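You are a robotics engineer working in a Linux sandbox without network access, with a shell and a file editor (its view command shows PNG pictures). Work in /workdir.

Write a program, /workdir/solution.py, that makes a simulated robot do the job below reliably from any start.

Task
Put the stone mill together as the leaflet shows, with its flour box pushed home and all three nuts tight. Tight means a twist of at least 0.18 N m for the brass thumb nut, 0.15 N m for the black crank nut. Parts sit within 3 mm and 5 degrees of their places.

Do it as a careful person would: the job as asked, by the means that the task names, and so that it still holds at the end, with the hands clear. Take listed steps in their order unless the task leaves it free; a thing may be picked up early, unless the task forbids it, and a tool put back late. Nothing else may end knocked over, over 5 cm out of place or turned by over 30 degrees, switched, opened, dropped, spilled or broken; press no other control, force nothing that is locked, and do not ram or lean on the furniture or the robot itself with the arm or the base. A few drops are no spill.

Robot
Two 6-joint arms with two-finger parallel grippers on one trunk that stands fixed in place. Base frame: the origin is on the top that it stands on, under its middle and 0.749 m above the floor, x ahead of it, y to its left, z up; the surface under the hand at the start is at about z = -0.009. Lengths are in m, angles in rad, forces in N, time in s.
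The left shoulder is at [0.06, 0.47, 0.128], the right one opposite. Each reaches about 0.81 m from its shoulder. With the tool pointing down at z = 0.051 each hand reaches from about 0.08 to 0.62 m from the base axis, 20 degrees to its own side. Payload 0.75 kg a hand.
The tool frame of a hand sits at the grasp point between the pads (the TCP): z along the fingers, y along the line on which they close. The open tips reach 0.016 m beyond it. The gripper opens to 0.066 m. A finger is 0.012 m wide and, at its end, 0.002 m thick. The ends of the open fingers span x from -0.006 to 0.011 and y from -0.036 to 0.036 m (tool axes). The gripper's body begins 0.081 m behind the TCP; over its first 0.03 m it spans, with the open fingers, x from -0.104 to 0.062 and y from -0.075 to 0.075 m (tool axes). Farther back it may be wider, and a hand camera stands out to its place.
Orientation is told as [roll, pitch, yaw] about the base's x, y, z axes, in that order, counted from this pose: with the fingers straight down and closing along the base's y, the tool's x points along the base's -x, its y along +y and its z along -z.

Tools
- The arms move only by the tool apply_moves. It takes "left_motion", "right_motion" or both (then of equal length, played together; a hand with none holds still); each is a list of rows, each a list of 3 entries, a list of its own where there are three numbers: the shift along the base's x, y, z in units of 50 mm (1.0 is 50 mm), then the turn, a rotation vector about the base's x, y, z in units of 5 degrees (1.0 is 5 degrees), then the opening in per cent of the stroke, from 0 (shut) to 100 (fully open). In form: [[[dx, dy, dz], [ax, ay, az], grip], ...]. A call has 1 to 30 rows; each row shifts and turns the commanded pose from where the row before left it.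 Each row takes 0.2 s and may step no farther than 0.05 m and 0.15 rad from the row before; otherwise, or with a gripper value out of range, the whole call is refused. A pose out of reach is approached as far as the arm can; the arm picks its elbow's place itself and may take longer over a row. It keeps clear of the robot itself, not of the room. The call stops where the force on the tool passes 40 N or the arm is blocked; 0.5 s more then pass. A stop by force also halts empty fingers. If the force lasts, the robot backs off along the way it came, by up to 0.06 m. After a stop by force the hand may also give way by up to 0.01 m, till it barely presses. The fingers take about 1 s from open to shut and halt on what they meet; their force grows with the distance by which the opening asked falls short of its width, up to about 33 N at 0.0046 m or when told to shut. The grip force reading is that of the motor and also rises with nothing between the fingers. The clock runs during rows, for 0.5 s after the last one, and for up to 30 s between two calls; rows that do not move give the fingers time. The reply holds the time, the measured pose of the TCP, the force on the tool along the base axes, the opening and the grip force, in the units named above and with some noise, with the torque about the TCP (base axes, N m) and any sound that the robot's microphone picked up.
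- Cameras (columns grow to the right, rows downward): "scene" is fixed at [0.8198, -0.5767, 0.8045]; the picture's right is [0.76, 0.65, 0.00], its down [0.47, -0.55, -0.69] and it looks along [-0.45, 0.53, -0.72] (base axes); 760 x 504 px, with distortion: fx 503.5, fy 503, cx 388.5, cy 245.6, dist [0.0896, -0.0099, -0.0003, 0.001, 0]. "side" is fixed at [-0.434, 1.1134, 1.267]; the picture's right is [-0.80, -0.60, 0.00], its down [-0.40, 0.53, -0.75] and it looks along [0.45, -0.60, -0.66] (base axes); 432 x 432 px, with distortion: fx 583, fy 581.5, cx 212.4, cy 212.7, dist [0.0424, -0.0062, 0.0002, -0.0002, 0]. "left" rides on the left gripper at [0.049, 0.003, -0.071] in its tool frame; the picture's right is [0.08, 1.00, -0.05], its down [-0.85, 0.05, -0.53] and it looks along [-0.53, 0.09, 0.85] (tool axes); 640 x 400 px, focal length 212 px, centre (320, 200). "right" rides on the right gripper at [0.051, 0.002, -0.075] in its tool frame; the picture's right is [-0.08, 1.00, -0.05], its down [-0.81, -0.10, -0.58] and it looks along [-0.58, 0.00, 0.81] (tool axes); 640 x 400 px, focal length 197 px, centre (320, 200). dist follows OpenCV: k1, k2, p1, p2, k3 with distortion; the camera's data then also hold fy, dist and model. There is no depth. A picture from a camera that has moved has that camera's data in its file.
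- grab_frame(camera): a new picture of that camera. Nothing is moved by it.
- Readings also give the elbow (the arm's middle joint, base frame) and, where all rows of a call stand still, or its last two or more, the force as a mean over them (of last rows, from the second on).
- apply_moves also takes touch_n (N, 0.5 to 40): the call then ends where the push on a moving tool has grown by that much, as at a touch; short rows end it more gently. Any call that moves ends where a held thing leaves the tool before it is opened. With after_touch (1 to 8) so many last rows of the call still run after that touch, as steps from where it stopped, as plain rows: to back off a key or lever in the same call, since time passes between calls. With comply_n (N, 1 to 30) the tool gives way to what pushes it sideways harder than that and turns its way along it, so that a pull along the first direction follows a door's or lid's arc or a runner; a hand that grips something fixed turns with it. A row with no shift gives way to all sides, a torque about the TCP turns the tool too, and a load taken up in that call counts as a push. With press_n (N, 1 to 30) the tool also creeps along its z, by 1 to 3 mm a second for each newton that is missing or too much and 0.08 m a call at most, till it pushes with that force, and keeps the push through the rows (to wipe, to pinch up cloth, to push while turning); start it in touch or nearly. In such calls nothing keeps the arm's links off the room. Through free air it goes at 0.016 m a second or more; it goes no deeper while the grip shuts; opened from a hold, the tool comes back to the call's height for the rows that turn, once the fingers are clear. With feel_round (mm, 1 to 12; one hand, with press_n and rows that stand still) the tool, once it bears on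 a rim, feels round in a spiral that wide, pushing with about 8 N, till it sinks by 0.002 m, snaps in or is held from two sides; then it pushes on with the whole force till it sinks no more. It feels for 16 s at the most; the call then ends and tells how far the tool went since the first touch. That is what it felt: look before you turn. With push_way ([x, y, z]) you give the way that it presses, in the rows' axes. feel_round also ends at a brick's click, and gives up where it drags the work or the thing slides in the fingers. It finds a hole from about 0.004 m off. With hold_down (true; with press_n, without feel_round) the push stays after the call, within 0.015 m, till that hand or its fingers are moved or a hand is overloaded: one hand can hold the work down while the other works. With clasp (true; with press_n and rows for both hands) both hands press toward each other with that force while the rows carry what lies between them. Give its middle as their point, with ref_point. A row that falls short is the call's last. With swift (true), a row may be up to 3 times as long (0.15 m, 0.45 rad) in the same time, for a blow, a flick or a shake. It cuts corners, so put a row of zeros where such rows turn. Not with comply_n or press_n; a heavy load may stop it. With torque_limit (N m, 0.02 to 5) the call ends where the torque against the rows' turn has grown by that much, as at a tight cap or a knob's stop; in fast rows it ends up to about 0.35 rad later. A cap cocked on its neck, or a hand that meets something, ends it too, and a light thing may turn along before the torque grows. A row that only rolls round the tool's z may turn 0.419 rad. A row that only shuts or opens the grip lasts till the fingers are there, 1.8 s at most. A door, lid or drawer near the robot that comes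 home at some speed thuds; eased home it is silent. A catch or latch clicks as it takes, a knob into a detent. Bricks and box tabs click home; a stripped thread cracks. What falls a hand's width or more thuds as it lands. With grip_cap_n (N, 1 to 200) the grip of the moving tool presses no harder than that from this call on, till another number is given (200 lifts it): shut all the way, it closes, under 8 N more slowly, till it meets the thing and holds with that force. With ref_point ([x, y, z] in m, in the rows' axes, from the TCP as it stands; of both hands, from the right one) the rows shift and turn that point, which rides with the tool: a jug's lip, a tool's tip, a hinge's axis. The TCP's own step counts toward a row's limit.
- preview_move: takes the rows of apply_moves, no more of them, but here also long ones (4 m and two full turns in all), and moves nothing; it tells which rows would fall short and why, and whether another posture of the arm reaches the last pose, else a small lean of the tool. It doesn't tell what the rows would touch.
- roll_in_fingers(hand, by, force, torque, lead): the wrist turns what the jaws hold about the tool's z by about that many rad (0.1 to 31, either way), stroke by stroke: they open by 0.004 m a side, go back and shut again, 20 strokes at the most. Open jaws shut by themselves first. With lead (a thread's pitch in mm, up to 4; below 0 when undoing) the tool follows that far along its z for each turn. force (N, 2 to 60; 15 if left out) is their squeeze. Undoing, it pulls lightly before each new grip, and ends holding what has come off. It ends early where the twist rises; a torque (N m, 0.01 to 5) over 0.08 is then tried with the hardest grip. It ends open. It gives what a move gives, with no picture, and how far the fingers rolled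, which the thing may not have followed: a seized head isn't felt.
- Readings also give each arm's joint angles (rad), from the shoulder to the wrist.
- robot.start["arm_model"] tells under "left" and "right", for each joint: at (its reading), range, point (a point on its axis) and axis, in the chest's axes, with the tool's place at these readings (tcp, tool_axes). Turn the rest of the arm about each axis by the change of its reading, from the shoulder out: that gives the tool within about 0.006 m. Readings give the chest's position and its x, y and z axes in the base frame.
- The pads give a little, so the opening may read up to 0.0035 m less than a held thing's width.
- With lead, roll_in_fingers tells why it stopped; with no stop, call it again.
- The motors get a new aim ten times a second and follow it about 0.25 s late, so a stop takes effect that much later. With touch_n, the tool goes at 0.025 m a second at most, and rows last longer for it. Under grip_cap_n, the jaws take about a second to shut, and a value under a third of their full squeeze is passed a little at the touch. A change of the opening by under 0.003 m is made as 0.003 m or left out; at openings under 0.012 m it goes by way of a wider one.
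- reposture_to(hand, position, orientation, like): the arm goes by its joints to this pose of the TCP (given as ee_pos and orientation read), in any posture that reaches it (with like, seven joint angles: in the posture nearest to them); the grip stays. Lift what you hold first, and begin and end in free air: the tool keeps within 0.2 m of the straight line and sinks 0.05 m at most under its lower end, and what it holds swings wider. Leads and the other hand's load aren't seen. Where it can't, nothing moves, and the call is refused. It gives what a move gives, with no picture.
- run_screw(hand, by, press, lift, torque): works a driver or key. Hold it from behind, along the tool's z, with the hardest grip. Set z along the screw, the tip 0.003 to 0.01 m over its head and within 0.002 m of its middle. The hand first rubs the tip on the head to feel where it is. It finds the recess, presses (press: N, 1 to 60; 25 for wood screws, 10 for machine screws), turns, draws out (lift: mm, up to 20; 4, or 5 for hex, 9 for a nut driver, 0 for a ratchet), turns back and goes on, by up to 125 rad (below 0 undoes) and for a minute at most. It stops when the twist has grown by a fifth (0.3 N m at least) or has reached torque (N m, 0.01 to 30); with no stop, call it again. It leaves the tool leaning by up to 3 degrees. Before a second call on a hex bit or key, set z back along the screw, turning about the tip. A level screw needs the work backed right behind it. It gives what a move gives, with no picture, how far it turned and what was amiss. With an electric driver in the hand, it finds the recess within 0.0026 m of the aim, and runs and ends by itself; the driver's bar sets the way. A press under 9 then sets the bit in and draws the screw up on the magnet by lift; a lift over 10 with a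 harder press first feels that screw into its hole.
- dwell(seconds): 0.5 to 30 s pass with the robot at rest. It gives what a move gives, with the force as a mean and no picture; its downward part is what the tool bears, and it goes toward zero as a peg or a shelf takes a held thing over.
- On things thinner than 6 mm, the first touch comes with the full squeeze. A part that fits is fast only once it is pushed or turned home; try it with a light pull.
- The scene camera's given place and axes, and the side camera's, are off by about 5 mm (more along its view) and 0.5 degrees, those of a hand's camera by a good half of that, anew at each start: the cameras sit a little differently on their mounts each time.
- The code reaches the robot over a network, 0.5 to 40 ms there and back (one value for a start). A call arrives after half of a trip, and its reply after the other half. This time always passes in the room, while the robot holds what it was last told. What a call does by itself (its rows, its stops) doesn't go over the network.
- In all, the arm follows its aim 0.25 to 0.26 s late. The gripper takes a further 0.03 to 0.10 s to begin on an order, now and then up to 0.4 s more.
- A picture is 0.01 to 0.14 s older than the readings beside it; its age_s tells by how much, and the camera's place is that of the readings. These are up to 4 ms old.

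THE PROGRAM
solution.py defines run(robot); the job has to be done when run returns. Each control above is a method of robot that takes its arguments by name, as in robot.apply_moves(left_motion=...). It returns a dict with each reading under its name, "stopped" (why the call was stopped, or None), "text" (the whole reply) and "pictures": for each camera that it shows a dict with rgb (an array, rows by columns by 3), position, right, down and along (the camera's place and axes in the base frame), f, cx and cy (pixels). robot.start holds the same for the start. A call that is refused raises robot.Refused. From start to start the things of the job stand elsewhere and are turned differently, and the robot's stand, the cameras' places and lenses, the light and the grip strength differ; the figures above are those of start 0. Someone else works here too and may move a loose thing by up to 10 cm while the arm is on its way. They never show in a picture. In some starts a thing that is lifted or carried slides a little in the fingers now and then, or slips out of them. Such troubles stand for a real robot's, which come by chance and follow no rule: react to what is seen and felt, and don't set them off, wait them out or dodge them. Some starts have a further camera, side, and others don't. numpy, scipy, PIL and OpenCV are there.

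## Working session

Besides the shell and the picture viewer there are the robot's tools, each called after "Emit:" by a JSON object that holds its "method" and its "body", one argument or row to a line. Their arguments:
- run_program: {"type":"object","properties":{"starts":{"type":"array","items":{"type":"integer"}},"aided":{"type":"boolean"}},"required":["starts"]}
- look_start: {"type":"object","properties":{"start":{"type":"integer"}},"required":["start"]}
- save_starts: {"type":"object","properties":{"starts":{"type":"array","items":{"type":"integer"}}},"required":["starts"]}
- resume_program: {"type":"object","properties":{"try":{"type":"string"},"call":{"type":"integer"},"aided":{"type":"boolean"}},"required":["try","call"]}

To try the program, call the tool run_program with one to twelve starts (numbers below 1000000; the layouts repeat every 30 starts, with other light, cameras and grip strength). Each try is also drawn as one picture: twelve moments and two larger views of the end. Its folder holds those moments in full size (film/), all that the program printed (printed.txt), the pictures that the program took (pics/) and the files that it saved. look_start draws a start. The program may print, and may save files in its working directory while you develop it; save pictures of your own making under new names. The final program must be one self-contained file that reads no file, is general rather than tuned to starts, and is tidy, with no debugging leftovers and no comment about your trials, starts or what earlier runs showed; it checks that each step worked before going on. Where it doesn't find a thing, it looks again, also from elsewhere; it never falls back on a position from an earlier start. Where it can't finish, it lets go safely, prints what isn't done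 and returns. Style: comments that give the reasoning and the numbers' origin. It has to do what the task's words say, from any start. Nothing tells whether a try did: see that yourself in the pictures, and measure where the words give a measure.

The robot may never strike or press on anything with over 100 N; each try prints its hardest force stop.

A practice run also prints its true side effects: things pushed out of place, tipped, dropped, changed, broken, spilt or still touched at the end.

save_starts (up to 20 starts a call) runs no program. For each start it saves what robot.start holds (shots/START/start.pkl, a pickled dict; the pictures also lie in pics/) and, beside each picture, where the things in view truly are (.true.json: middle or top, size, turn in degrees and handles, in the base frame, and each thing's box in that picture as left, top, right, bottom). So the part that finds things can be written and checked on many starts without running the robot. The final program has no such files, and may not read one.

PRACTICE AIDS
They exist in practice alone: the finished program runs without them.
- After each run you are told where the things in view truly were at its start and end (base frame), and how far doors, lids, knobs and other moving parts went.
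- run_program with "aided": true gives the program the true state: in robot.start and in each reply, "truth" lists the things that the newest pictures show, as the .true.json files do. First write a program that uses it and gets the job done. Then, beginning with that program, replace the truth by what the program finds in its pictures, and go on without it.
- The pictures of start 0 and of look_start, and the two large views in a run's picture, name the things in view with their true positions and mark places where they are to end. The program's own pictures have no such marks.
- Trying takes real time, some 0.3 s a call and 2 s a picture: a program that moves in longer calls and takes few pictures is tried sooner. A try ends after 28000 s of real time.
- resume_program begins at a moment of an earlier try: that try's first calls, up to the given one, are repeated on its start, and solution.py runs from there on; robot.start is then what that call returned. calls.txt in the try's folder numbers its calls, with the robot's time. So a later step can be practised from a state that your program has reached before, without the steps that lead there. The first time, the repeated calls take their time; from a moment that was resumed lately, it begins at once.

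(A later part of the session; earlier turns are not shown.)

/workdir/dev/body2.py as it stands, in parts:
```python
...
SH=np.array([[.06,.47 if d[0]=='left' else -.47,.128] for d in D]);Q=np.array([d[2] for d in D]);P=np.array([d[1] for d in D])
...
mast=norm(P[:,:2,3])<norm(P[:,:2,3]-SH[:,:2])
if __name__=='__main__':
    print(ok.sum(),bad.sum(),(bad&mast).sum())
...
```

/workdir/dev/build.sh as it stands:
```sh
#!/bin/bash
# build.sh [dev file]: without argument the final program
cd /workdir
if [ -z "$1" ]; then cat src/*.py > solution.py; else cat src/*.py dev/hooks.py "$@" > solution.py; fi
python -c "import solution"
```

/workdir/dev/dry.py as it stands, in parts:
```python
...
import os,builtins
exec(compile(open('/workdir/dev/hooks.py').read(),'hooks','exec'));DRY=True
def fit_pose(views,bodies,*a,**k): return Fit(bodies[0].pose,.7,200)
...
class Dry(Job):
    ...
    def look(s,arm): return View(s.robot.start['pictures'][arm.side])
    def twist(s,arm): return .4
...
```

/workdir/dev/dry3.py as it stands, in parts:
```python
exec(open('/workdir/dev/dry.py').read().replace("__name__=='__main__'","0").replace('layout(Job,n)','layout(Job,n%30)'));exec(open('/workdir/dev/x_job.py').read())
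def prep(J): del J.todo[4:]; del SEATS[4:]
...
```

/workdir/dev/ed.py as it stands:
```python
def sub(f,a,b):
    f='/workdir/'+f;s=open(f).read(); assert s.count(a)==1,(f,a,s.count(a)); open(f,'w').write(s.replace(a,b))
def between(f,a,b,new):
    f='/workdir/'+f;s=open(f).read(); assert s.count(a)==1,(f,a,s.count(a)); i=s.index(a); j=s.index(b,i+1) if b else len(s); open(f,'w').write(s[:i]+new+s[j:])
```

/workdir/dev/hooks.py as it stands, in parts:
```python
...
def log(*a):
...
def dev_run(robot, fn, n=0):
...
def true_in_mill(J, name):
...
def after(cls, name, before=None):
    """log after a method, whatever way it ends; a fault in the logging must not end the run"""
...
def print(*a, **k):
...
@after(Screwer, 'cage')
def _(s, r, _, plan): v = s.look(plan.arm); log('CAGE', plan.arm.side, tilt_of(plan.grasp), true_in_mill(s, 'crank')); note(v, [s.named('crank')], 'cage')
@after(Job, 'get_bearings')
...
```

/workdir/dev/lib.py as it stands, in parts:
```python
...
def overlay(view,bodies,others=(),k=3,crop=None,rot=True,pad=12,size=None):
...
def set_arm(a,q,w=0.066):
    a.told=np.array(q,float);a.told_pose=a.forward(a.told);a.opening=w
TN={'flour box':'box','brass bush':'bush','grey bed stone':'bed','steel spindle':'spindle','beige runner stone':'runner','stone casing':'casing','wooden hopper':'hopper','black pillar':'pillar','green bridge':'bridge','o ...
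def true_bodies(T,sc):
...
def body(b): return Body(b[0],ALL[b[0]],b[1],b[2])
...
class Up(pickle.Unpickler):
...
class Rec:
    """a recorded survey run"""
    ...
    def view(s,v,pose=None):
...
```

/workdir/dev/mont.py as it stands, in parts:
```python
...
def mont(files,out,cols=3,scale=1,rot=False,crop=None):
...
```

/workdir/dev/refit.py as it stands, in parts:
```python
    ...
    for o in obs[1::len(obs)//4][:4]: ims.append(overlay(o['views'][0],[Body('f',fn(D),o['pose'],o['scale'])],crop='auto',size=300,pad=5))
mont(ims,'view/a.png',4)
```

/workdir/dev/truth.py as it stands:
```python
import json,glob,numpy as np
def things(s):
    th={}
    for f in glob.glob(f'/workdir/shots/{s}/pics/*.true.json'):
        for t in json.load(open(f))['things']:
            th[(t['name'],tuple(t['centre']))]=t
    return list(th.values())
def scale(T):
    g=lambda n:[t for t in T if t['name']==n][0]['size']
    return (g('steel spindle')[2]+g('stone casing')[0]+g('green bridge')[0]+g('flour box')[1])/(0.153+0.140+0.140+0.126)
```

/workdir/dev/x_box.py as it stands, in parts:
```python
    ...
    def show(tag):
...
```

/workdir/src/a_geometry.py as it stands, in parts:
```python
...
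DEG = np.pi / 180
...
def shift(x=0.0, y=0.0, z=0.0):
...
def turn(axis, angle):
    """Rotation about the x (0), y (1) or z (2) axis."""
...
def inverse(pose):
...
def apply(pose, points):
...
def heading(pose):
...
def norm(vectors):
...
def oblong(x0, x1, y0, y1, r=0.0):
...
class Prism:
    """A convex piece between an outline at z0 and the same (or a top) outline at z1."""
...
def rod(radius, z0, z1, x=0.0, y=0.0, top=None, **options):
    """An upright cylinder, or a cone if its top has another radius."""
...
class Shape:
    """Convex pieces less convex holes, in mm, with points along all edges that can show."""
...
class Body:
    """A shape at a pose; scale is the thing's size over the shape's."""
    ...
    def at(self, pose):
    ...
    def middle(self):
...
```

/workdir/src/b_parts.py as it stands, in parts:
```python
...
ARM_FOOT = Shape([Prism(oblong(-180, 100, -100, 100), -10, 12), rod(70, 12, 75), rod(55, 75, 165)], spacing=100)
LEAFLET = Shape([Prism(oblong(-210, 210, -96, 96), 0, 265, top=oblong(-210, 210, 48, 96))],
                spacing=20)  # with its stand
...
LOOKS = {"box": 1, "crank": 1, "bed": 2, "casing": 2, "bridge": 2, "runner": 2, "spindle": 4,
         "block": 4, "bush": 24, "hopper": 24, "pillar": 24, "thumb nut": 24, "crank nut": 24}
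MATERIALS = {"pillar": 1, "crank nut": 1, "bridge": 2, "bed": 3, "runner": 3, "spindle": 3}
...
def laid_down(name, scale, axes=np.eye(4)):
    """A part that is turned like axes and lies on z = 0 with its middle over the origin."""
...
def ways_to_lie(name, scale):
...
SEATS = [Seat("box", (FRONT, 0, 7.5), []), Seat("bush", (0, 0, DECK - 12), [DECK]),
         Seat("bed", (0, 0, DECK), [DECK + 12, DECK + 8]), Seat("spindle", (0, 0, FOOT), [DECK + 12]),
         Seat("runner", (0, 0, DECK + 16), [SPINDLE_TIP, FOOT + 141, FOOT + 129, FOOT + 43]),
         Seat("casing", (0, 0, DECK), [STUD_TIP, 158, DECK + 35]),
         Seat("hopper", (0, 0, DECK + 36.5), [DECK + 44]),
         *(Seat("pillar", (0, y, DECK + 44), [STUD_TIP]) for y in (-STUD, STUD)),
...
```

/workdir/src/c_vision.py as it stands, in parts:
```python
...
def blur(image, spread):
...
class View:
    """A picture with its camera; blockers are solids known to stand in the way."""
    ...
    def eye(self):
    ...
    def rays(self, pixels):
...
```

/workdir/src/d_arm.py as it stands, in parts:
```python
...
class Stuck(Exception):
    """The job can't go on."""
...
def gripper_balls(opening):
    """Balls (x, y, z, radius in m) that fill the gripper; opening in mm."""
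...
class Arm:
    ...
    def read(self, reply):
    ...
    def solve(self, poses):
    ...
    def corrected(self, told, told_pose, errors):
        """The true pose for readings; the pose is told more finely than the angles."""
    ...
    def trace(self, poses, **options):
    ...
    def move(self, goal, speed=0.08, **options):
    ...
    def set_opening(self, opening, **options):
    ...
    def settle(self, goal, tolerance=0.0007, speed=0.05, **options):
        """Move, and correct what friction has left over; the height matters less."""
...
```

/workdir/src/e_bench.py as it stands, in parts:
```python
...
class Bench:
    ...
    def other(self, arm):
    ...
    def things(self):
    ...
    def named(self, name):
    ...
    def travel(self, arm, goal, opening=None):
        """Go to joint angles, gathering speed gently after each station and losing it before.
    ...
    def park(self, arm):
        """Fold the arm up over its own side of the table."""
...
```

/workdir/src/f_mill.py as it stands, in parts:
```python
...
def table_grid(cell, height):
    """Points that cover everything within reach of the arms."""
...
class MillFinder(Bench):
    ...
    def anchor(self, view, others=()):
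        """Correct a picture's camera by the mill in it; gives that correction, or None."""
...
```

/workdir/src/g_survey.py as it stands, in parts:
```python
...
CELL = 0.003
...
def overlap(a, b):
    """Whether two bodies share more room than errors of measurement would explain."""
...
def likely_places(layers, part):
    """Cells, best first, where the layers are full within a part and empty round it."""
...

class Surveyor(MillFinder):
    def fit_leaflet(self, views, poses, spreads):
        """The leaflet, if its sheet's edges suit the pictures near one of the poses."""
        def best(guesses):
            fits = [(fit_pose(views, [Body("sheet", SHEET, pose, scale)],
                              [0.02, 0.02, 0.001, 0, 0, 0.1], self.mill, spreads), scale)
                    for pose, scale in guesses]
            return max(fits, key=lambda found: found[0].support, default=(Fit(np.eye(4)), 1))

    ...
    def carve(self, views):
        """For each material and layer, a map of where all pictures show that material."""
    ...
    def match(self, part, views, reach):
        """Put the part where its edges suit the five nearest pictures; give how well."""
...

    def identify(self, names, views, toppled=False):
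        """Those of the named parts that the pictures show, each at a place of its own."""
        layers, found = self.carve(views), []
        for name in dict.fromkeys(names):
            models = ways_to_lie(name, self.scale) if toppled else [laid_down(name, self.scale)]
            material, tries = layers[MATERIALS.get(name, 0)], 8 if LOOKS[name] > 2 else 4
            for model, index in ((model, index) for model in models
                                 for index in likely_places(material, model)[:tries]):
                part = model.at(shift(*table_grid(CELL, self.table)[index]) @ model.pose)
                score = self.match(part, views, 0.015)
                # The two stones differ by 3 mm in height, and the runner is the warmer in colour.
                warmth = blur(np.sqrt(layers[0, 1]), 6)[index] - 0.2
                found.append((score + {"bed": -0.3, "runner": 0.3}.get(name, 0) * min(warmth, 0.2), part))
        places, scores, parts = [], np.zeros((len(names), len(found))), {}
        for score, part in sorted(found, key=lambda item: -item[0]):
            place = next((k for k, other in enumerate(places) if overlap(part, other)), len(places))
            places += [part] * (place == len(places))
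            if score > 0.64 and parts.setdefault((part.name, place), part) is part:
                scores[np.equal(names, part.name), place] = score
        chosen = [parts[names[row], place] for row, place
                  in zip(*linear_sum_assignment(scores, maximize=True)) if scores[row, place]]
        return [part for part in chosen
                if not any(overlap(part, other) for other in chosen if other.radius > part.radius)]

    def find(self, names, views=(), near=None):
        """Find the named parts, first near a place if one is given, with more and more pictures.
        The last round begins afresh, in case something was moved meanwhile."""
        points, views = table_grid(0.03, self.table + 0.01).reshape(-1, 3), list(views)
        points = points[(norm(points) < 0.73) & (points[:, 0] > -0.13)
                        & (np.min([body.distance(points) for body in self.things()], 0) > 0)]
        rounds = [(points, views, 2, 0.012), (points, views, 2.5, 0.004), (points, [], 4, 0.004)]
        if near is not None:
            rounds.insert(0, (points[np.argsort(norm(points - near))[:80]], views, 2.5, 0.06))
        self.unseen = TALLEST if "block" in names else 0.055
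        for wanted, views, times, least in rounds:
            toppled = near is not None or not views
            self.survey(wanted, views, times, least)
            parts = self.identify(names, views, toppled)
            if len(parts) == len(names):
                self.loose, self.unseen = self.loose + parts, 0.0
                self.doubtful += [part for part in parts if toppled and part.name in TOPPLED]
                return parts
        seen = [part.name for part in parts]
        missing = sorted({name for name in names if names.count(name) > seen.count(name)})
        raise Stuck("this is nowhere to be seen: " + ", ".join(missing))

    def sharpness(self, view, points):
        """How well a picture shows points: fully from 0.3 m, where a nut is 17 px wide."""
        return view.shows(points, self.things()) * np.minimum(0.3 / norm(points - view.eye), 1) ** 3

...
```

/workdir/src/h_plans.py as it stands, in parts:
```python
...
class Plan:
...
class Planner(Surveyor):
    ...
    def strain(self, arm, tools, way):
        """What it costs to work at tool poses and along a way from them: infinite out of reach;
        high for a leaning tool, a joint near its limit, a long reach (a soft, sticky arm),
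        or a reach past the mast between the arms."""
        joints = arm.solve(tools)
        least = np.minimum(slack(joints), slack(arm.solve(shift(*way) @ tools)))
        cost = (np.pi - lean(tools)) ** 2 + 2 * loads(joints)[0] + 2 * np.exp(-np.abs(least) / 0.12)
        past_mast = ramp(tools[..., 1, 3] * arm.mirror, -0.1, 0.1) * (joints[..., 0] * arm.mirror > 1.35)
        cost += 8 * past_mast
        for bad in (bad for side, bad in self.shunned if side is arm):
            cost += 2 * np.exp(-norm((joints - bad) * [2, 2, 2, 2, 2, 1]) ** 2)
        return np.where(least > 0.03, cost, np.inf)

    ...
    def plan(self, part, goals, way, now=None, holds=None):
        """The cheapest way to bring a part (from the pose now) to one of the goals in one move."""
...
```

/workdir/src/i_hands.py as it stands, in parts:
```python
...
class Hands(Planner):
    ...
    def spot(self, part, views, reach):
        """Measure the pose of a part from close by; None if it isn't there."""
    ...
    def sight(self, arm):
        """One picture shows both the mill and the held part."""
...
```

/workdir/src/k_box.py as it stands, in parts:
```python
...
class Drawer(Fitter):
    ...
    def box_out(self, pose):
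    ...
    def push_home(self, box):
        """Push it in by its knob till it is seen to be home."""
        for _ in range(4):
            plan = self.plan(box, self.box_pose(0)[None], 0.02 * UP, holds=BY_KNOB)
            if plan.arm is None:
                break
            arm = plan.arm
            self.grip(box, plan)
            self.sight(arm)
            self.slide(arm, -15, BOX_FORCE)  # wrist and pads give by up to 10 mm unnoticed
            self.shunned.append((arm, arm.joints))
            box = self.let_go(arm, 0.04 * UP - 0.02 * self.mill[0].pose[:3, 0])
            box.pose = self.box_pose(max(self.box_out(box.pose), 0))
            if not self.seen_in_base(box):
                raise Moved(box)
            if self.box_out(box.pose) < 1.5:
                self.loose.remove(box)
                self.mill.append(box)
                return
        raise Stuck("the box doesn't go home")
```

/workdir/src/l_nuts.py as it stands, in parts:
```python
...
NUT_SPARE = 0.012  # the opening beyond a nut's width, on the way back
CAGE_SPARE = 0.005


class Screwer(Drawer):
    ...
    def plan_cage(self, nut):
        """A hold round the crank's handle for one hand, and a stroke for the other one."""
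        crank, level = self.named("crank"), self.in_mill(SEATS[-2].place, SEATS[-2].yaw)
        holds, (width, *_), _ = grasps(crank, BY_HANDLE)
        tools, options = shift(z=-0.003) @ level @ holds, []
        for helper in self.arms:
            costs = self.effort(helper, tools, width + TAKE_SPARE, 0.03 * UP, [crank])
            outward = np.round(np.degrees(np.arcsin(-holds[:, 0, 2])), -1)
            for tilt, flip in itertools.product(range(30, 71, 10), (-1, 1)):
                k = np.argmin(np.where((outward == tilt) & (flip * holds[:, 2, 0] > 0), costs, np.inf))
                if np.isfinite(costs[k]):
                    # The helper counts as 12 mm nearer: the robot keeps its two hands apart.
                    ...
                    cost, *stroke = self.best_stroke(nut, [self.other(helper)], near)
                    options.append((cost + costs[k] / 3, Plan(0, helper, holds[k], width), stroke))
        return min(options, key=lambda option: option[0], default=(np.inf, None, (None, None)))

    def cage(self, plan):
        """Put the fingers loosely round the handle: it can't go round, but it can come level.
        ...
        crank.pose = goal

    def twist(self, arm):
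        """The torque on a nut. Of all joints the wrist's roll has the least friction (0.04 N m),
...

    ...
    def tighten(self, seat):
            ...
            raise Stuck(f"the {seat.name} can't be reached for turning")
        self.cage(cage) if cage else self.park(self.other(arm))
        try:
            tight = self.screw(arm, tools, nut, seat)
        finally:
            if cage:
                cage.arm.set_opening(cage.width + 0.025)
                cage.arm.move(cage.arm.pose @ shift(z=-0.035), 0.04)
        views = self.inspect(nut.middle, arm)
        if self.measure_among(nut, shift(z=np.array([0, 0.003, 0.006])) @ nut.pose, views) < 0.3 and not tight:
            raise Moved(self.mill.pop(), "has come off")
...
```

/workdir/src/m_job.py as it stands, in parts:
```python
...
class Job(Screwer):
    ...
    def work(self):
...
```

```bash
cd /workdir && cat > dev/t.py <<'E'
exec(open('/workdir/dev/lib.py').read())
r='runs/023_start137'
V,M=pickle.load(open(r+'/log.pkl','rb'))
J=Job.__new__(Job);J.__dict__.update(Up(open(sorted(glob.glob(r+'/state_*.pkl'),key=lambda f:int(f.split('_')[-1][:-4]))[0],'rb')).load())
for a in J.arms: print(a.errors*1000)
for m in M:
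    if m['n']>952: print(m['n'],m['side'],len(m['path']),m['q0'],m['path'][0] if len(m['path']) else '',m['path'][-1] if len(m['path']) else '',m['q1'],m['l1']*100,m['F'],m['w'])
E
python dev/t.py; grep -E '^9(5[3-9]|6[0-9]|7[0-2]) ' runs/023_start137/texts.log | cut -c1-420
```

```text
[ -5.4    2.     0.84 -16.78   8.54   0.55  -2.64   1.33   0.04   0.64   0.59   5.89  -5.96]
[  6.7   -2.42  -6.55 -34.32  61.19 -18.83  -2.73  -2.71  -0.03  -0.64  -0.59  -9.19   5.81]
953 left 0 [-1.38  0.45  1.05  0.5   1.88 -1.31]   [-1.38  0.45  1.04  0.49  1.89 -1.31] [ 0.25 -0.44 -1.24  0.4   0.43 -0.02] [-3.1, 19.0, -8.4] 0.037
955 left 54 [-1.38  0.45  1.04  0.49  1.89 -1.31] [-1.38  0.45  1.    0.5   1.92 -1.29] [-1.95  0.6   1.02  0.16  1.45  1.89] [-2.    0.25  1.24  0.17  1.54  1.82] [  5.42  35.43 -22.97  -0.69  -8.67   7.73] [5.6, 14.8, -6.3] 0.037
956 left 0 [-2.    0.25  1.23  0.17  1.53  1.82]   [-2.    0.25  1.23  0.17  1.53  1.82] [ 0.03 -2.16 -0.54  0.22  0.28 -0.  ] [-0.5, 0.1, -1.5] 0.037
957 left 0 [-2.    0.25  1.23  0.17  1.53  1.82]   [-2.    0.25  1.23  0.17  1.54  1.82] [ 0.02 -2.27 -0.28 -0.22  0.03  0.05] [-2.2, -7.5, 3.1] 0.066
959 left 42 [-2.    0.25  1.23  0.17  1.54  1.82] [-2.    0.22  1.25  0.17  1.54  1.82] [ 0.   -0.55  1.7   0.    1.7  -0.  ] [-0.   -0.56  1.71  0.    1.71 -0.  ] [ 0.42 -0.96 -1.1  -0.15 -0.32 -0.37] [-1.5, -2.0, -5.0] 0.066
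960 right 0 [ 0.01 -0.55  1.7  -0.    1.71  0.  ]   [ 0.01 -0.55  1.7  -0.    1.71  0.  ] [-0.58 -1.98  0.33  0.2  -0.09 -0.61] [10.1, 1.4, 10.0] 0.066
961 right 0 [ 0.01 -0.55  1.7  -0.    1.71  0.  ]   [ 0.01 -0.55  1.7  -0.    1.71  0.01] [-0.62 -1.87  0.12  0.25  0.01 -0.73] [-2.2, -0.6, -3.8] 0.037
962 right 29 [ 0.01 -0.55  1.7  -0.    1.71  0.01] [ 0.03 -0.55  1.7  -0.    1.7  -0.  ] [ 1.93  0.09  1.76 -0.01  1.28 -0.5 ] [ 1.92  0.09  1.76 -0.01  1.28 -0.5 ] [ 0.96  0.11 -0.11  0.14 -0.61  0.4 ] [-0.9, 2.0, 6.1] 0.037
964 right 12 [ 1.93  0.1   1.76 -0.01  1.28 -0.5 ] [ 1.93  0.09  1.76 -0.01  1.28 -0.5 ] [ 1.92  0.42  1.55 -0.01  1.17 -0.5 ] [ 1.92  0.18  1.71 -0.01  1.24 -0.5 ] [ -0.07  24.34 -18.04   0.18  -8.47   0.17] [5.3, -13.3, -1.5] 0.037
967 right 35 [ 1.92  0.18  1.71 -0.01  1.24 -0.5 ] [ 1.92  0.14  1.75 -0.01  1.24 -0.5 ] [ 1.97  0.5   1.09 -0.09  1.7   2.68] [ 2.03  0.49  1.16 -0.08  1.7   2.7 ] [-6.04 -4.35 -8.33 -0.27  0.85 -1.39] [-0.7, -1.1, -8.2] 0.037
968 right 0 [ 2.03  0.49  1.15 -0.08  1.7   2.7 ]   [ 2.03  0.49  1.15 -0.08  1.7   2.7 ] [ 0.26 -2.57 -0.62 -0.34 -0.25 -0.01] [-2.3, 3.6, 0.7] 0.037
969 right 0 [ 2.03  0.49  1.15 -0.08  1.7   2.7 ]   [ 2.03  0.49  1.15 -0.08  1.7   2.7 ] [ 0.17 -2.6  -0.57 -0.34 -0.27 -0.  ] [3.6, -6.4, -4.1] 0.066
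970 right 28 [ 2.03  0.49  1.15 -0.08  1.7   2.7 ] [ 2.03  0.47  1.17 -0.08  1.7   2.7 ] [ 0.   -0.55  1.7   0.    1.7   0.  ] [ 2.03  0.47  1.16 -0.08  1.7   2.7 ] [-203.32 -104.28   54.27    8.15   -0.15 -269.97] [-4.6, 11.0, -2.4] 0.066
972 right 30 [ 2.03  0.47  1.16 -0.07  1.7   2.7 ] [ 2.03  0.45  1.16 -0.07  1.7   2.7 ] [ 0.   -0.55  1.7   0.    1.7   0.  ] [ 2.03  0.47  1.16 -0.08  1.7   2.7 ] [-203.57 -104.37   54.62    8.01    0.44 -270.12] [-4.0, 8.7, -3.9] 0.066
974 right 27 [ 2.03  0.47  1.16 -0.07  1.7   2.7 ] [ 2.03  0.44  1.17 -0.07  1.7   2.7 ] [ 0.   -0.55  1.7   0.    1.7   0.  ] [ 2.03  0.46  1.16 -0.07  1.7   2.7 ] [-203.58 -102.98   54.31    7.18    0.82 -270.01] [-10.2, 18.9, 1.3] 0.066
976 right 27 [ 2.03  0.46  1.16 -0.06  1.7   2.7 ] [ 2.03  0.43  1.17 -0.06  1.7   2.7 ] [ 0.   -0.55  1.7   0.    1.7   0.  ] [ 2.03  0.46  1.16 -0.07  1.7   2.7 ] [-203.68 -102.72   54.26    7.05    0.89 -270.11] [-6.8, 15.7, -0.5] 0.066
978 right 27 [ 2.04  0.46  1.16 -0.07  1.69  2.7 ] [ 2.04  0.43  1.17 -0.06  1.69  2.7 ] [ 0.   -0.55  1.7   0.    1.7   0.  ] [ 2.04  0.45  1.16 -0.06  1.69  2.7 ] [-203.77 -101.97   54.21    6.83    1.13 -270.27] [-8.2, 17.7, 1.1] 0.066
980 right 27 [ 2.04  0.45  1.16 -0.06  1.69  2.7 ] [ 2.04  0.42  1.18 -0.06  1.69  2.7 ] [ 0.   -0.55  1.7   0.    1.7   0.  ] [ 2.04  0.44  1.16 -0.07  1.69  2.7 ] [-203.9  -101.6    53.93    6.99    1.43 -270.29] [-9.3, 18.3, 2.0] 0.066
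953 apply_moves {'left_motion': 2} ['stops so far: 1, the hardest at 40 N']
954 apply_moves {'left_motion': 30} ['stops so far: 1, the hardest at 40 N']
955 apply_moves {'left_motion': 24} ["left hand out of reach, approached as far as the arm can: row 20 (row 20: the arm would meet the robot's body; short by 0.025 m and 0.017 rad)", 'stops so far: 1, the hardest at 40 N']
956 reposture_to {'hand': 'left', 'position': [np.float64(-0.09328631340259161), np.float64(0.040266861368210005), np.float64(0.24978410880547894)], 'orientation': [np.float64(0.11460779510343166), np.float64(0.22067032166877398), np.float64(2.489108903182439)], 'like': [1.997, 0.246, 0.0, 1.234, -0.187, 1.527, -1.819]} ['stops so far: 1, the hardest at 40 N']
957 apply_moves {'left_motion': 2} ['stops so far: 1, the hardest at 40 N']
958 apply_moves {'left_motion': 30} ['stops so far: 1, the hardest at 40 N']
959 apply_moves {'left_motion': 12} ['stops so far: 1, the hardest at 40 N']
960 reposture_to {'hand': 'left', 'position': [np.float64(0.2806950555542026), np.float64(0.47492361780235304), np.float64(0.35095420259148224)], 'orientation': [np.float64(0.014272904911337342), np.float64(-0.3138134502124772), np.float64(0.014885271913217066)], 'like': [-0.002, -0.56, 0.0, 1.71, -0.019, 1.703, 0.0]} ['stops so far: 1, the hardest at 40 N']
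961 apply_moves {'right_motion': 2} ['stops so far: 1, the hardest at 40 N']
962 apply_moves {'right_motion': 29} ['stops so far: 1, the hardest at 40 N']
963 reposture_to {'hand': 'right', 'position': [np.float64(-0.07761959163861029), np.float64(-0.1087434603949417), np.float64(0.1341744176355952)], 'orientation': [np.float64(-0.0063986148709325175), np.float64(-0.06201712392973846), np.float64(2.3961188333921415)], 'like': [1.915, 0.094, 0.0, 1.772, 0.021, 1.223, -0.485]} ['stops so far: 1, the hardest at 40 N']
964 apply_moves {'right_motion': 12} ["right hand out of reach, approached as far as the arm can: row 5 (row 5: the arm would meet the robot's body; short by 0.01 m and 0.0 rad)", 'stops so far: 1, the hardest at 40 N']
965 reposture_to {'hand': 'right', 'position': [np.float64(-0.08545945404705554), np.float64(-0.08524972803605874), np.float64(0.1274501606295331)], 'orientation': [np.float64(-0.017451848253140056), np.float64(-0.0918163415082256), np.float64(2.390089369919115)], 'like': [1.918, 0.182, 0.0, 1.719, 0.026, 1.183, -0.482]} ['stops so far: 1, the hardest at 40 N']
966 apply_moves {'right_motion': 30} ['stops so far: 1, the hardest at 40 N']
967 apply_moves {'right_motion': 5} ["right hand out of reach, approached as far as the arm can: row 3 (row 3: the arm would meet the robot's body; short by 0.003 m and 0.0 rad)", 'stops so far: 1, the hardest at 40 N']
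968 reposture_to {'hand': 'right', 'position': [np.float64(-0.13588279415893584), np.float64(-0.048290149045751685), np.float64(0.1540764876952319)], 'orientation': [np.float64(-0.005529820103745864), np.float64(-0.1291191088799044), np.float64(-0.6903943078878692)], 'like': [2.025, 0.496, 0.0, 1.162, -0.049, 1.637, 2.716]} ['stops so far: 1, the hardest at 40 N']
969 apply_moves {'right_motion': 2} ['stops so far: 1, the hardest at 40 N']
970 apply_moves {'right_motion': 28} ["right hand out of reach, approached as far as the arm can: row 2 (row 2: the arm would meet the robot's body; short by 0.021 m and 0.035 rad)", 'stops so far: 1, the hardest at 40 N']
971 reposture_to {'hand': 'right', 'position': [np.float64(-0.13647751015071038), np.float64(-0.05050178913152914), np.float64(0.1620677882548396)], 'orientation': [np.float64(-0.005736152899189051), np.float64(-0.11329167651474426), np.float64(-0.6921371253236565)], 'like': [2.025, 0.478, 0.0, 1.166, -0.044, 1.641, 2.716]} ['stops so far: 1, the hardest at 40 N']
972 apply_moves {'right_motion': 30} ["right hand out of reach, approached as far as the arm can: row 1 (row 1: the arm would meet the robot's body; short by 0.012 m and 0.017 rad)", 'stops so far: 1, the hardest at 40 N']
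```

```bash
cd /workdir && cat > dev/body3.py <<'E'
__name__='x';exec(open('/workdir/dev/body2.py').read())
G=gripper_balls(66);C=np.concatenate([apply(tool,G[:,:3]),apply(el,np.linspace(.1,.9,9)[:,None]*[0,0,.3])],1)[ok];R=np.r_[G[:,3],[.045]*9];R=np.broadcast_to(R,C.shape[:2])
ims=[]
for c,zs in ((np.zeros((1,3)),np.arange(.05,.65,.05)),(SH[ok]*[1,1,0],np.arange(.02,.2,.03))):
  X=(C-c[:,None])
  if len(c)>1: X=X*np.c_[np.ones(len(c)),-np.sign(c[:,1]),np.ones(len(c))][:,None]
  for z in zs:
    im=np.zeros((300,300,3),np.uint8);m=np.abs(X[...,2]-z)<R;k=1000 if len(c)==1 else 750
    for p,r in zip(X[m],R[m]):
        if r<.04: cv2.circle(im,(int(150+p[0]*k),int(150-p[1]*k)),int(k*np.sqrt(r*r-(p[2]-z)**2)),(200,200,200),-1)
    for rr in(25,50,75,100,125,150): cv2.circle(im,(150,150),int(rr*k/1000),(255,0,0),1)
    cv2.putText(im,'%.2f'%z,(30,20),0,.5,(0,0,255));ims.append(cv2.resize(im,(250,250),interpolation=cv2.INTER_AREA))
mont(ims,'view/a.png',6)
E
python dev/body3.py
```

```text
(no output)
```

View /workdir/view/a.png

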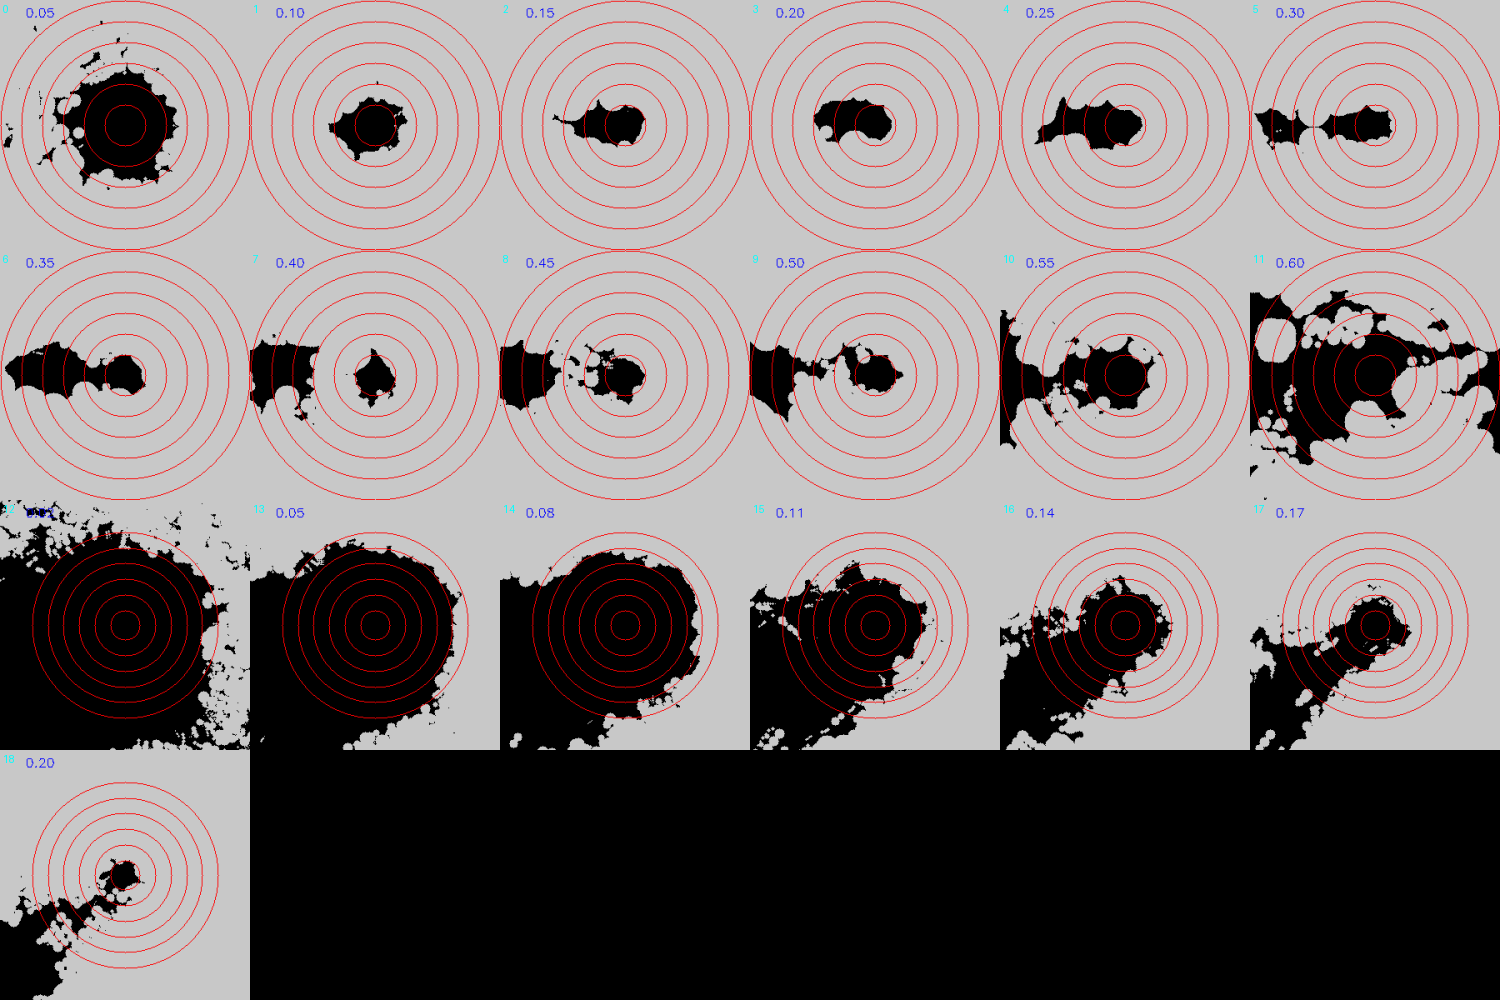

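```bash
cd /workdir && cat > dev/t.py <<'E'
exec(open('/workdir/dev/lib.py').read())
def V(r):
    p=json.load(open(f'runs/{r}/pics/000_scene.json'));p['rgb']=np.array(Image.open(f'runs/{r}/pics/000_scene.png').convert('RGB'));return View(p)
a=V('023_start143');print(a.eye,V('023_start137').eye)
for px in [(436,312),(545,168),(568,75),(540,85),(515,108)]:
    r=a.rays(np.array(px,float));print(px,(a.eye-r*a.eye[1]/r[1])*1000)
ims=[]
M=Shape([rod(52,-10,45),rod(22,0,420,frame=shift(z=70)@turn(1,-23*DEG))],spacing=3)
for s in (1,3,5,8,11,14,19,22,26):
    P=pickle.load(open(f'shots/{s}/start.pkl','rb'))['pictures'];v=View(P['scene'])
    ims.append(cv2.resize(overlay(v,[Body('m',M,np.eye(4))],k=1),(500,332),interpolation=cv2.INTER_AREA))
mont(ims,'view/a.png',3)
E
python dev/t.py
```

```text
[-0.55  0.75  1.21] [-0.46  0.12  0.84]
(436, 312) [10.11  0.   58.6 ]
(545, 168) [-153.74    0.    548.34]
(568, 75) [-152.7     0.    704.16]
(540, 85) [-115.64    0.    671.9 ]
(515, 108) [-83.93   0.   618.72]
```

View /workdir/view/a.png

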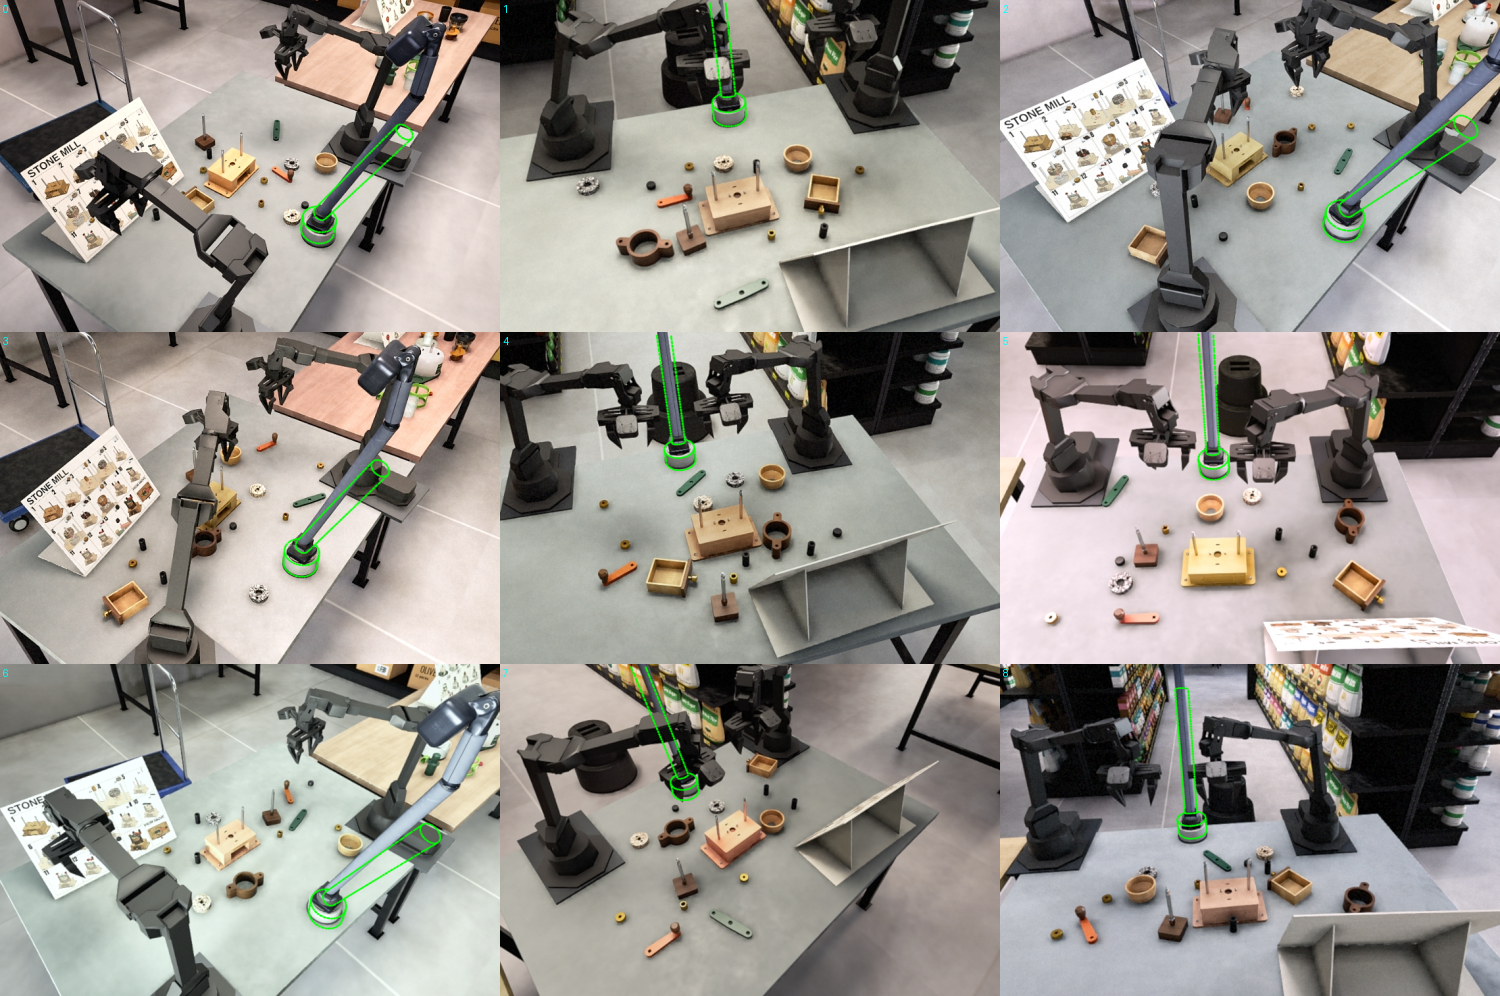

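```bash
cd /workdir && cat /tmp/dry_all.txt | grep -vE '^([0-6]|1[5-9]|2[01]) '; python - <<'E'
exec(open('dev/ed.py').read())
f='src/b_parts.py'
between(f,'MAST = ','LEAFLET = ','''# The room that the robot keeps free round its mast, which leans back, and round an arm's foot.
MAST = Shape([rod(52, -10, 45), rod(52, 45, 90, top=35), Prism(oblong(-190, -50, -90, 90), 550, 760),
              rod(35, 0, 530, frame=shift(z=60) @ turn(1, -19 * DEG))], spacing=100)
ARM_FOOT = Shape([Prism(oblong(-180, 100, -100, 100), -10, 12), rod(110, 12, 80),
                  rod(110, 80, 130, top=60), rod(60, 130, 165)], spacing=100)
''')
f='src/h_plans.py'
sub(f,'''        high for a leaning tool, a joint near its limit, a long reach (a soft, sticky arm),
        or a reach past the mast between the arms."""''','''        high for a leaning tool, a joint near its limit or a long reach (a soft, sticky arm)."""''')
between(f,'        past_mast = ramp','        for bad in','')
E
cat > dev/det4.py <<'E'
# replay identify() on a logged run: det4.py run n0 n1 [names]
exec(open('/workdir/dev/lib.py').read())
def replay(r,n0,n1,state=0):
    V,M=pickle.load(open(r+'/log.pkl','rb'))
    J=Job.__new__(Job);J.__dict__.update(Up(open(sorted(glob.glob(r+'/state_*.pkl'),key=lambda f:int(f.split('_')[-1][:-4]))[state],'rb')).load())
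    R=Rec.__new__(Rec);R.r=r;R.J=J;V=[v for v in V if n0<=v['n']<=n1]
    J.loose=[body(b) for b in V[-1]['loose']];J.mill=[body(b) for b in V[-1]['mill'] if b[0]!='x'];out=[]
    for v in V:
        a=J.arms[v['side']=='right'];w=R.view(v,a.corrected(v['told'],v['told_pose'],a.errors)@a.mount if v['n']<110 else None)
        if v['n']<110 and J.anchor(w) is None: continue
        out.append(w)
    return J,out
if __name__=='__main__':
    r='runs/'+sys.argv[1];J,views=replay(r,int(sys.argv[2]),int(sys.argv[3]));T=true_bodies(truth.things(int(r.split('start')[1])%30),J.scale)
    L=J.carve(views);g=table_grid(CELL,J.table)
    for t in T:
        if t.name in('spindle','leaflet'):continue
        m=laid_down(t.name,J.scale);pl=likely_places(L[MATERIALS.get(t.name,0)],m)
        rank=[k for k,i in enumerate(pl) if norm(g[i][:2]-t.middle[:2])<.018]
        print(t.name,'rank',rank[:1],'of',len(pl),'score %.2f'%J.match(m.at(shift(*t.middle[:2],J.table)@m.pose),views,.015))
    mont([np.uint8(255*np.sqrt(np.dstack([L[0,k],L[1,k],L[3,k]])))[90:380,100:500][::-1,::-1].repeat(2,0).repeat(2,1) for k in (0,)],'view/a.png',1)
E
python dev/det4.py 023_start143 21 147;python dev/det4.py 023_start143 21 189 | grep nut; python dev/det4.py 023_start143 190 348 | grep nut
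```

```text
box rank [] of 40 score 0.82
bush rank [1] of 66 score 0.82
bed rank [0] of 56 score 0.73
runner rank [1] of 54 score 0.75
casing rank [0] of 58 score 0.82
hopper rank [0] of 28 score 0.85
pillar rank [1] of 49 score 0.85
pillar rank [0] of 49 score 0.85
bridge rank [0] of 5 score 0.83
crank rank [0] of 56 score 0.82
thumb nut rank [3] of 60 score 0.79
thumb nut rank [0] of 60 score 0.81
crank nut rank [4] of 60 score 0.85
block rank [0] of 35 score 0.80
thumb nut rank [3] of 54 score 0.79
thumb nut rank [0] of 54 score 0.83
crank nut rank [9] of 56 score 0.85
thumb nut rank [17] of 56 score 0.83
thumb nut rank [0] of 56 score 0.80
crank nut rank [9] of 48 score 0.85
```

```bash
cd /workdir && cat /tmp/par_a.txt /tmp/par_b.txt | grep -vE '^([0-6]|1[5-9]|2[01]) '; pkill -f dry.py; python - <<'E'
exec(open('dev/ed.py').read())
f='src/g_survey.py'
between(f,'    def identify(self','    def find(self','''    def identify(self, names, views, toppled=False):
        """Those of the named parts that the pictures show. Each is tried at its likeliest
        places, and whatever is still missing then at the next likeliest."""
        layers, grid, found, parts = self.carve(views), table_grid(CELL, self.table), [], []
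        warmth = np.minimum(blur(np.sqrt(layers[0, 1]), 6) - 0.2, 0.2)
        for first, last in ((0, 4), (4, 16)):
            for name in lacking(names, parts):
                models = ways_to_lie(name, self.scale) if toppled else [laid_down(name, self.scale)]
                material, tries = layers[MATERIALS.get(name, 0)], 2 if LOOKS[name] > 2 else 1
                # The stones differ by 3 mm in height, and the runner is the warmer in colour.
                tint = {"bed": -0.3, "runner": 0.3}.get(name, 0)
                for model in models:
                    for index in likely_places(material, model)[first * tries:last * tries]:
                        part = model.at(shift(*grid[index]) @ model.pose)
                        found.append((self.match(part, views, 0.015) + tint * warmth[index], part))
            parts = share_places(names, found)
        return parts

''')
sub(f,'class Surveyor(MillFinder):','''def share_places(names, found):
    """From scored guesses, the best parts of these names, each at a place of its own."""
    places, scores, parts = [], np.zeros((len(names), len(found))), {}
    for score, part in sorted(found, key=lambda item: -item[0]):
        place = next((k for k, other in enumerate(places) if overlap(part, other)), len(places))
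        places += [part] * (place == len(places))
        if score > 0.64 and parts.setdefault((part.name, place), part) is part:
            scores[np.equal(names, part.name), place] = score
    chosen = [parts[names[row], place] for row, place
              in zip(*linear_sum_assignment(scores, maximize=True)) if scores[row, place]]
    return [part for part in chosen
            if not any(overlap(part, other) for other in chosen if other.radius > part.radius)]


def lacking(names, parts):
    seen = [part.name for part in parts]
    return sorted({name for name in names if names.count(name) > seen.count(name)})


class Surveyor(MillFinder):''')
between(f,'''        seen = [part.name for part in parts]
        missing''','    def sharpness','''        raise Stuck("this is nowhere to be seen: " + ", ".join(lacking(names, parts)))

''')
f='src/l_nuts.py'
between(f,'    def cage(self','    def twist(self','''    def crank_error(self, plan):
        """Bring the open fingers up to the handle; give how far the crank is turned from where
        the leaflet shows it."""
        arm, crank = plan.arm, self.named("crank")
        self.park(self.other(arm))
        self.travel(arm, arm.solve(crank.pose @ plan.grasp @ shift(z=-0.035)), plan.width + 0.03)
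        self.spot(crank, [self.sight(arm)], 0.01)
        return heading(inverse(plan.goal) @ crank.pose)

    def cage(self, plan, start, end):
        """Put the fingers loosely round the handle: it can't go round, but it can come level.
        Then lead it from the one error to the other."""
        arm = plan.arm
        tools = (shift(z=-0.003) @ plan.goal @ turn(2, np.linspace(start, end, 6)) @ plan.grasp
                 @ shift(z=0.003))
        arm.settle(tools[0], 0.0015, 0.03)
        arm.set_opening(plan.width + CAGE_SPARE)
        arm.trace(tools, touching=True)
        self.named("crank").pose = plan.goal

    def open_cage(self, plan):
        plan.arm.set_opening(plan.width + 0.03)
        plan.arm.move(plan.arm.pose @ shift(z=-0.035), 0.04)

    def point_crank(self, plan):
        for _ in range(4):
            error = self.crank_error(plan)
            if abs(error) < 2 * DEG:
                return
            self.cage(plan, error, -np.sign(error) * CAGE_PLAY)
            self.open_cage(plan)

''')
sub(f,'CAGE_SPARE = 0.005\n','''CAGE_SPARE = 0.005  # the same for the fingers round the crank's handle
CAGE_PLAY = 1.5 * DEG  # what that leaves the crank to either side
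CAGE_GIVE = 5 * DEG    # of the arm that holds the crank, under the last pull on the nut
''')
sub(f,'Plan(0, helper, holds[k], width), stroke))','Plan(0, helper, holds[k], width, level), stroke))')
sub(f,'''        self.cage(cage) if cage else self.park(self.other(arm))
''','''        if cage:
            self.cage(cage, self.crank_error(cage), CAGE_PLAY + CAGE_GIVE)
        else:
            self.park(self.other(arm))
''')
sub(f,'''                cage.arm.set_opening(cage.width + 0.025)
                cage.arm.move(cage.arm.pose @ shift(z=-0.035), 0.04)
''','''                self.open_cage(cage)
''')
open(f,'a').write('''        if cage:
            self.point_crank(cage)
''')
sub('dev/hooks.py',"def _(s, r, _, plan): v = s.look(plan.arm); log('CAGE'","def _(s, r, _, plan, *a): v = s.look(plan.arm); log('CAGE'")
open('dev/hooks.py','a').write('''@after(Screwer, 'crank_error')
def _(s, r, *a): log('CRANK', r / DEG, true_in_mill(s, 'crank'))
''')
sub('src/k_box.py','if self.box_out(box.pose) < 1.5:','if self.box_out(box.pose) < 1.8:')
s=open('dev/x_job.py').read();open('dev/x_topple.py','w').write(s)
open('dev/x_job.py','w').write('''LIMIT = 9000
def run(robot): dev_run(robot, lambda tap: Job(tap).work())
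''')
E
cat > dev/t.py <<'E'
__name__='x';exec(open('/workdir/dev/det4.py').read())
for a,b in((21,147),(190,348)):
    J,views=replay('runs/023_start143',a,b);t=time.time();names=["block"] + [seat.name for seat in SEATS if seat.name != "spindle"]
    T=true_bodies(truth.things(23),J.scale)
    print([(p.name,round(1000*min(norm((p.middle-t.middle)[:2]) for t in T if t.name==p.name))) for p in J.identify(names,views)],time.time()-t)
E
python dev/t.py; dev/par.sh dev/dry.py 17 2 3 20
```

```text
     At the bridge: the bridge had to be dragged into reach. briR4.6/40 <r a293 t0> <l a135 t30> !3s <l a105 t50>
7 51s sim 1536 [casL3.5/-10 !4s busL4.5/0 !3s briL6.4/-30 <r a300 t0> <l a293 t0> craL4.8/-50 <l a158 t20>
8 54s sim 1637 [craNL3.3/0 !5s [busL4.9/20 !none5s !3s runR4.5/40 !5s <r a300 t0> <l a300 t0> <l a120 t30>
9 48s sim 1492 [hopL2.0/-6 !3s <l a293 t0> <l a293 t0> <l a285 t0>
10 50s sim 1714 [bedL4.4/0 [busR5.3/-10 !3s runR4.6/-50 [casR5.6/-10 casL4.7/-20 briR4.5/-50 <r a105 t40> <l a293 t0> [craR4.7/10 <l a135 t30>
11 54s sim 1642 [runL4.2/0 [boxR3.8/-10 [busL4.5/-20 !5s runL4.9/40 !6s <l a128 t30> !2s <l a285 t0> <l a143 t20>
12 100s sim 1614 [casR6.4/-30 !4s [busL4.2/-30 [runL6.7/-40 !6s !4s runL5.1/40 !3s [casR4.9/-10 [briR4.4/0 !3s <l a285 t0> !3s <l a285 t0> <l a285 t0>
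22 53s sim 1635 [bedR4.4/0 !2s [runR5.5/0 runR4.9/40 !4s <r a285 t0> <l a135 t20> <l a113 t50>
23 54s sim 1684 [casL3.0/-10 [pilL3.6/-10 [busL4.9/40 !2s [bedL4.6/30 runL5.3/40 <r a135 t30> <l a285 t0> <l a300 t0>
24 47s sim 1674 [runR3.6/-10 [hopR2.3/-6 [bedR4.3/20 !3s runR5.0/50 casR5.2/-30 <r a293 t0> <r a300 t0> <l a75 t50>
25 57s sim 1570 [busL4.1/0 [pilL3.3/0 !none2s !none3s !2s !2s briR4.6/-40 <l a300 t0> <l a285 t0> <l a285 t0>
26 73s sim 1616 [briL3.1/0 [bedR5.0/-10 runL5.1/50 !3s <l a143 t20> [thuNR3.7/-10 <l a285 t0> [craR4.1/0 <l a293 t0>
[('block', 1), ('box', 1), ('bush', 1), ('bed', 1), ('runner', 1), ('casing', 1), ('hopper', 1), ('pillar', 1), ('pillar', 2), ('bridge', 2), ('thumb nut', 2), ('thumb nut', 3), ('crank', 1), ('crank nut', 2)] 28.79531955718994
[('block', 2), ('box', 1), ('bush', 2), ('bed', 1), ('runner', 4), ('casing', 2), ('hopper', 2), ('pillar', 1), ('pillar', 2), ('bridge', 1), ('thumb nut', 2), ('thumb nut', 2), ('crank', 3), ('crank nut', 3)] 34.868674516677856
17 129s sim 1623 [bedL3.6/0 [boxL3.9/40 !20s !2s runL4.8/-50 <l a293 t0> <l a285 t0> !5s !none5s !34s <l a278 t0>
2 64s sim 1693 [bedR3.8/0 [thuNR2.6/0 !9s !2s runR4.8/-60 !7s casL5.1/-40 <r a293 t0> <r a285 t0> <l a75 t50>
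3 54s sim 1695 [runR4.0/0 [busL5.8/30 !4s casR4.6/20 [briR0.6/-35 
     At the bridge: the bridge had to be dragged into reach. briR4.6/40 <r a293 t0> <l a135 t30> <l a105 t50>
20 54s sim 1606 [runL2.8/0 [busL4.3/40 !2s !3s <l a285 t0> <l a285 t0> <r a75 t50>
```

```bash
cd /workdir && dev/build.sh dev/x_job.py
```

```text
(no output)
```

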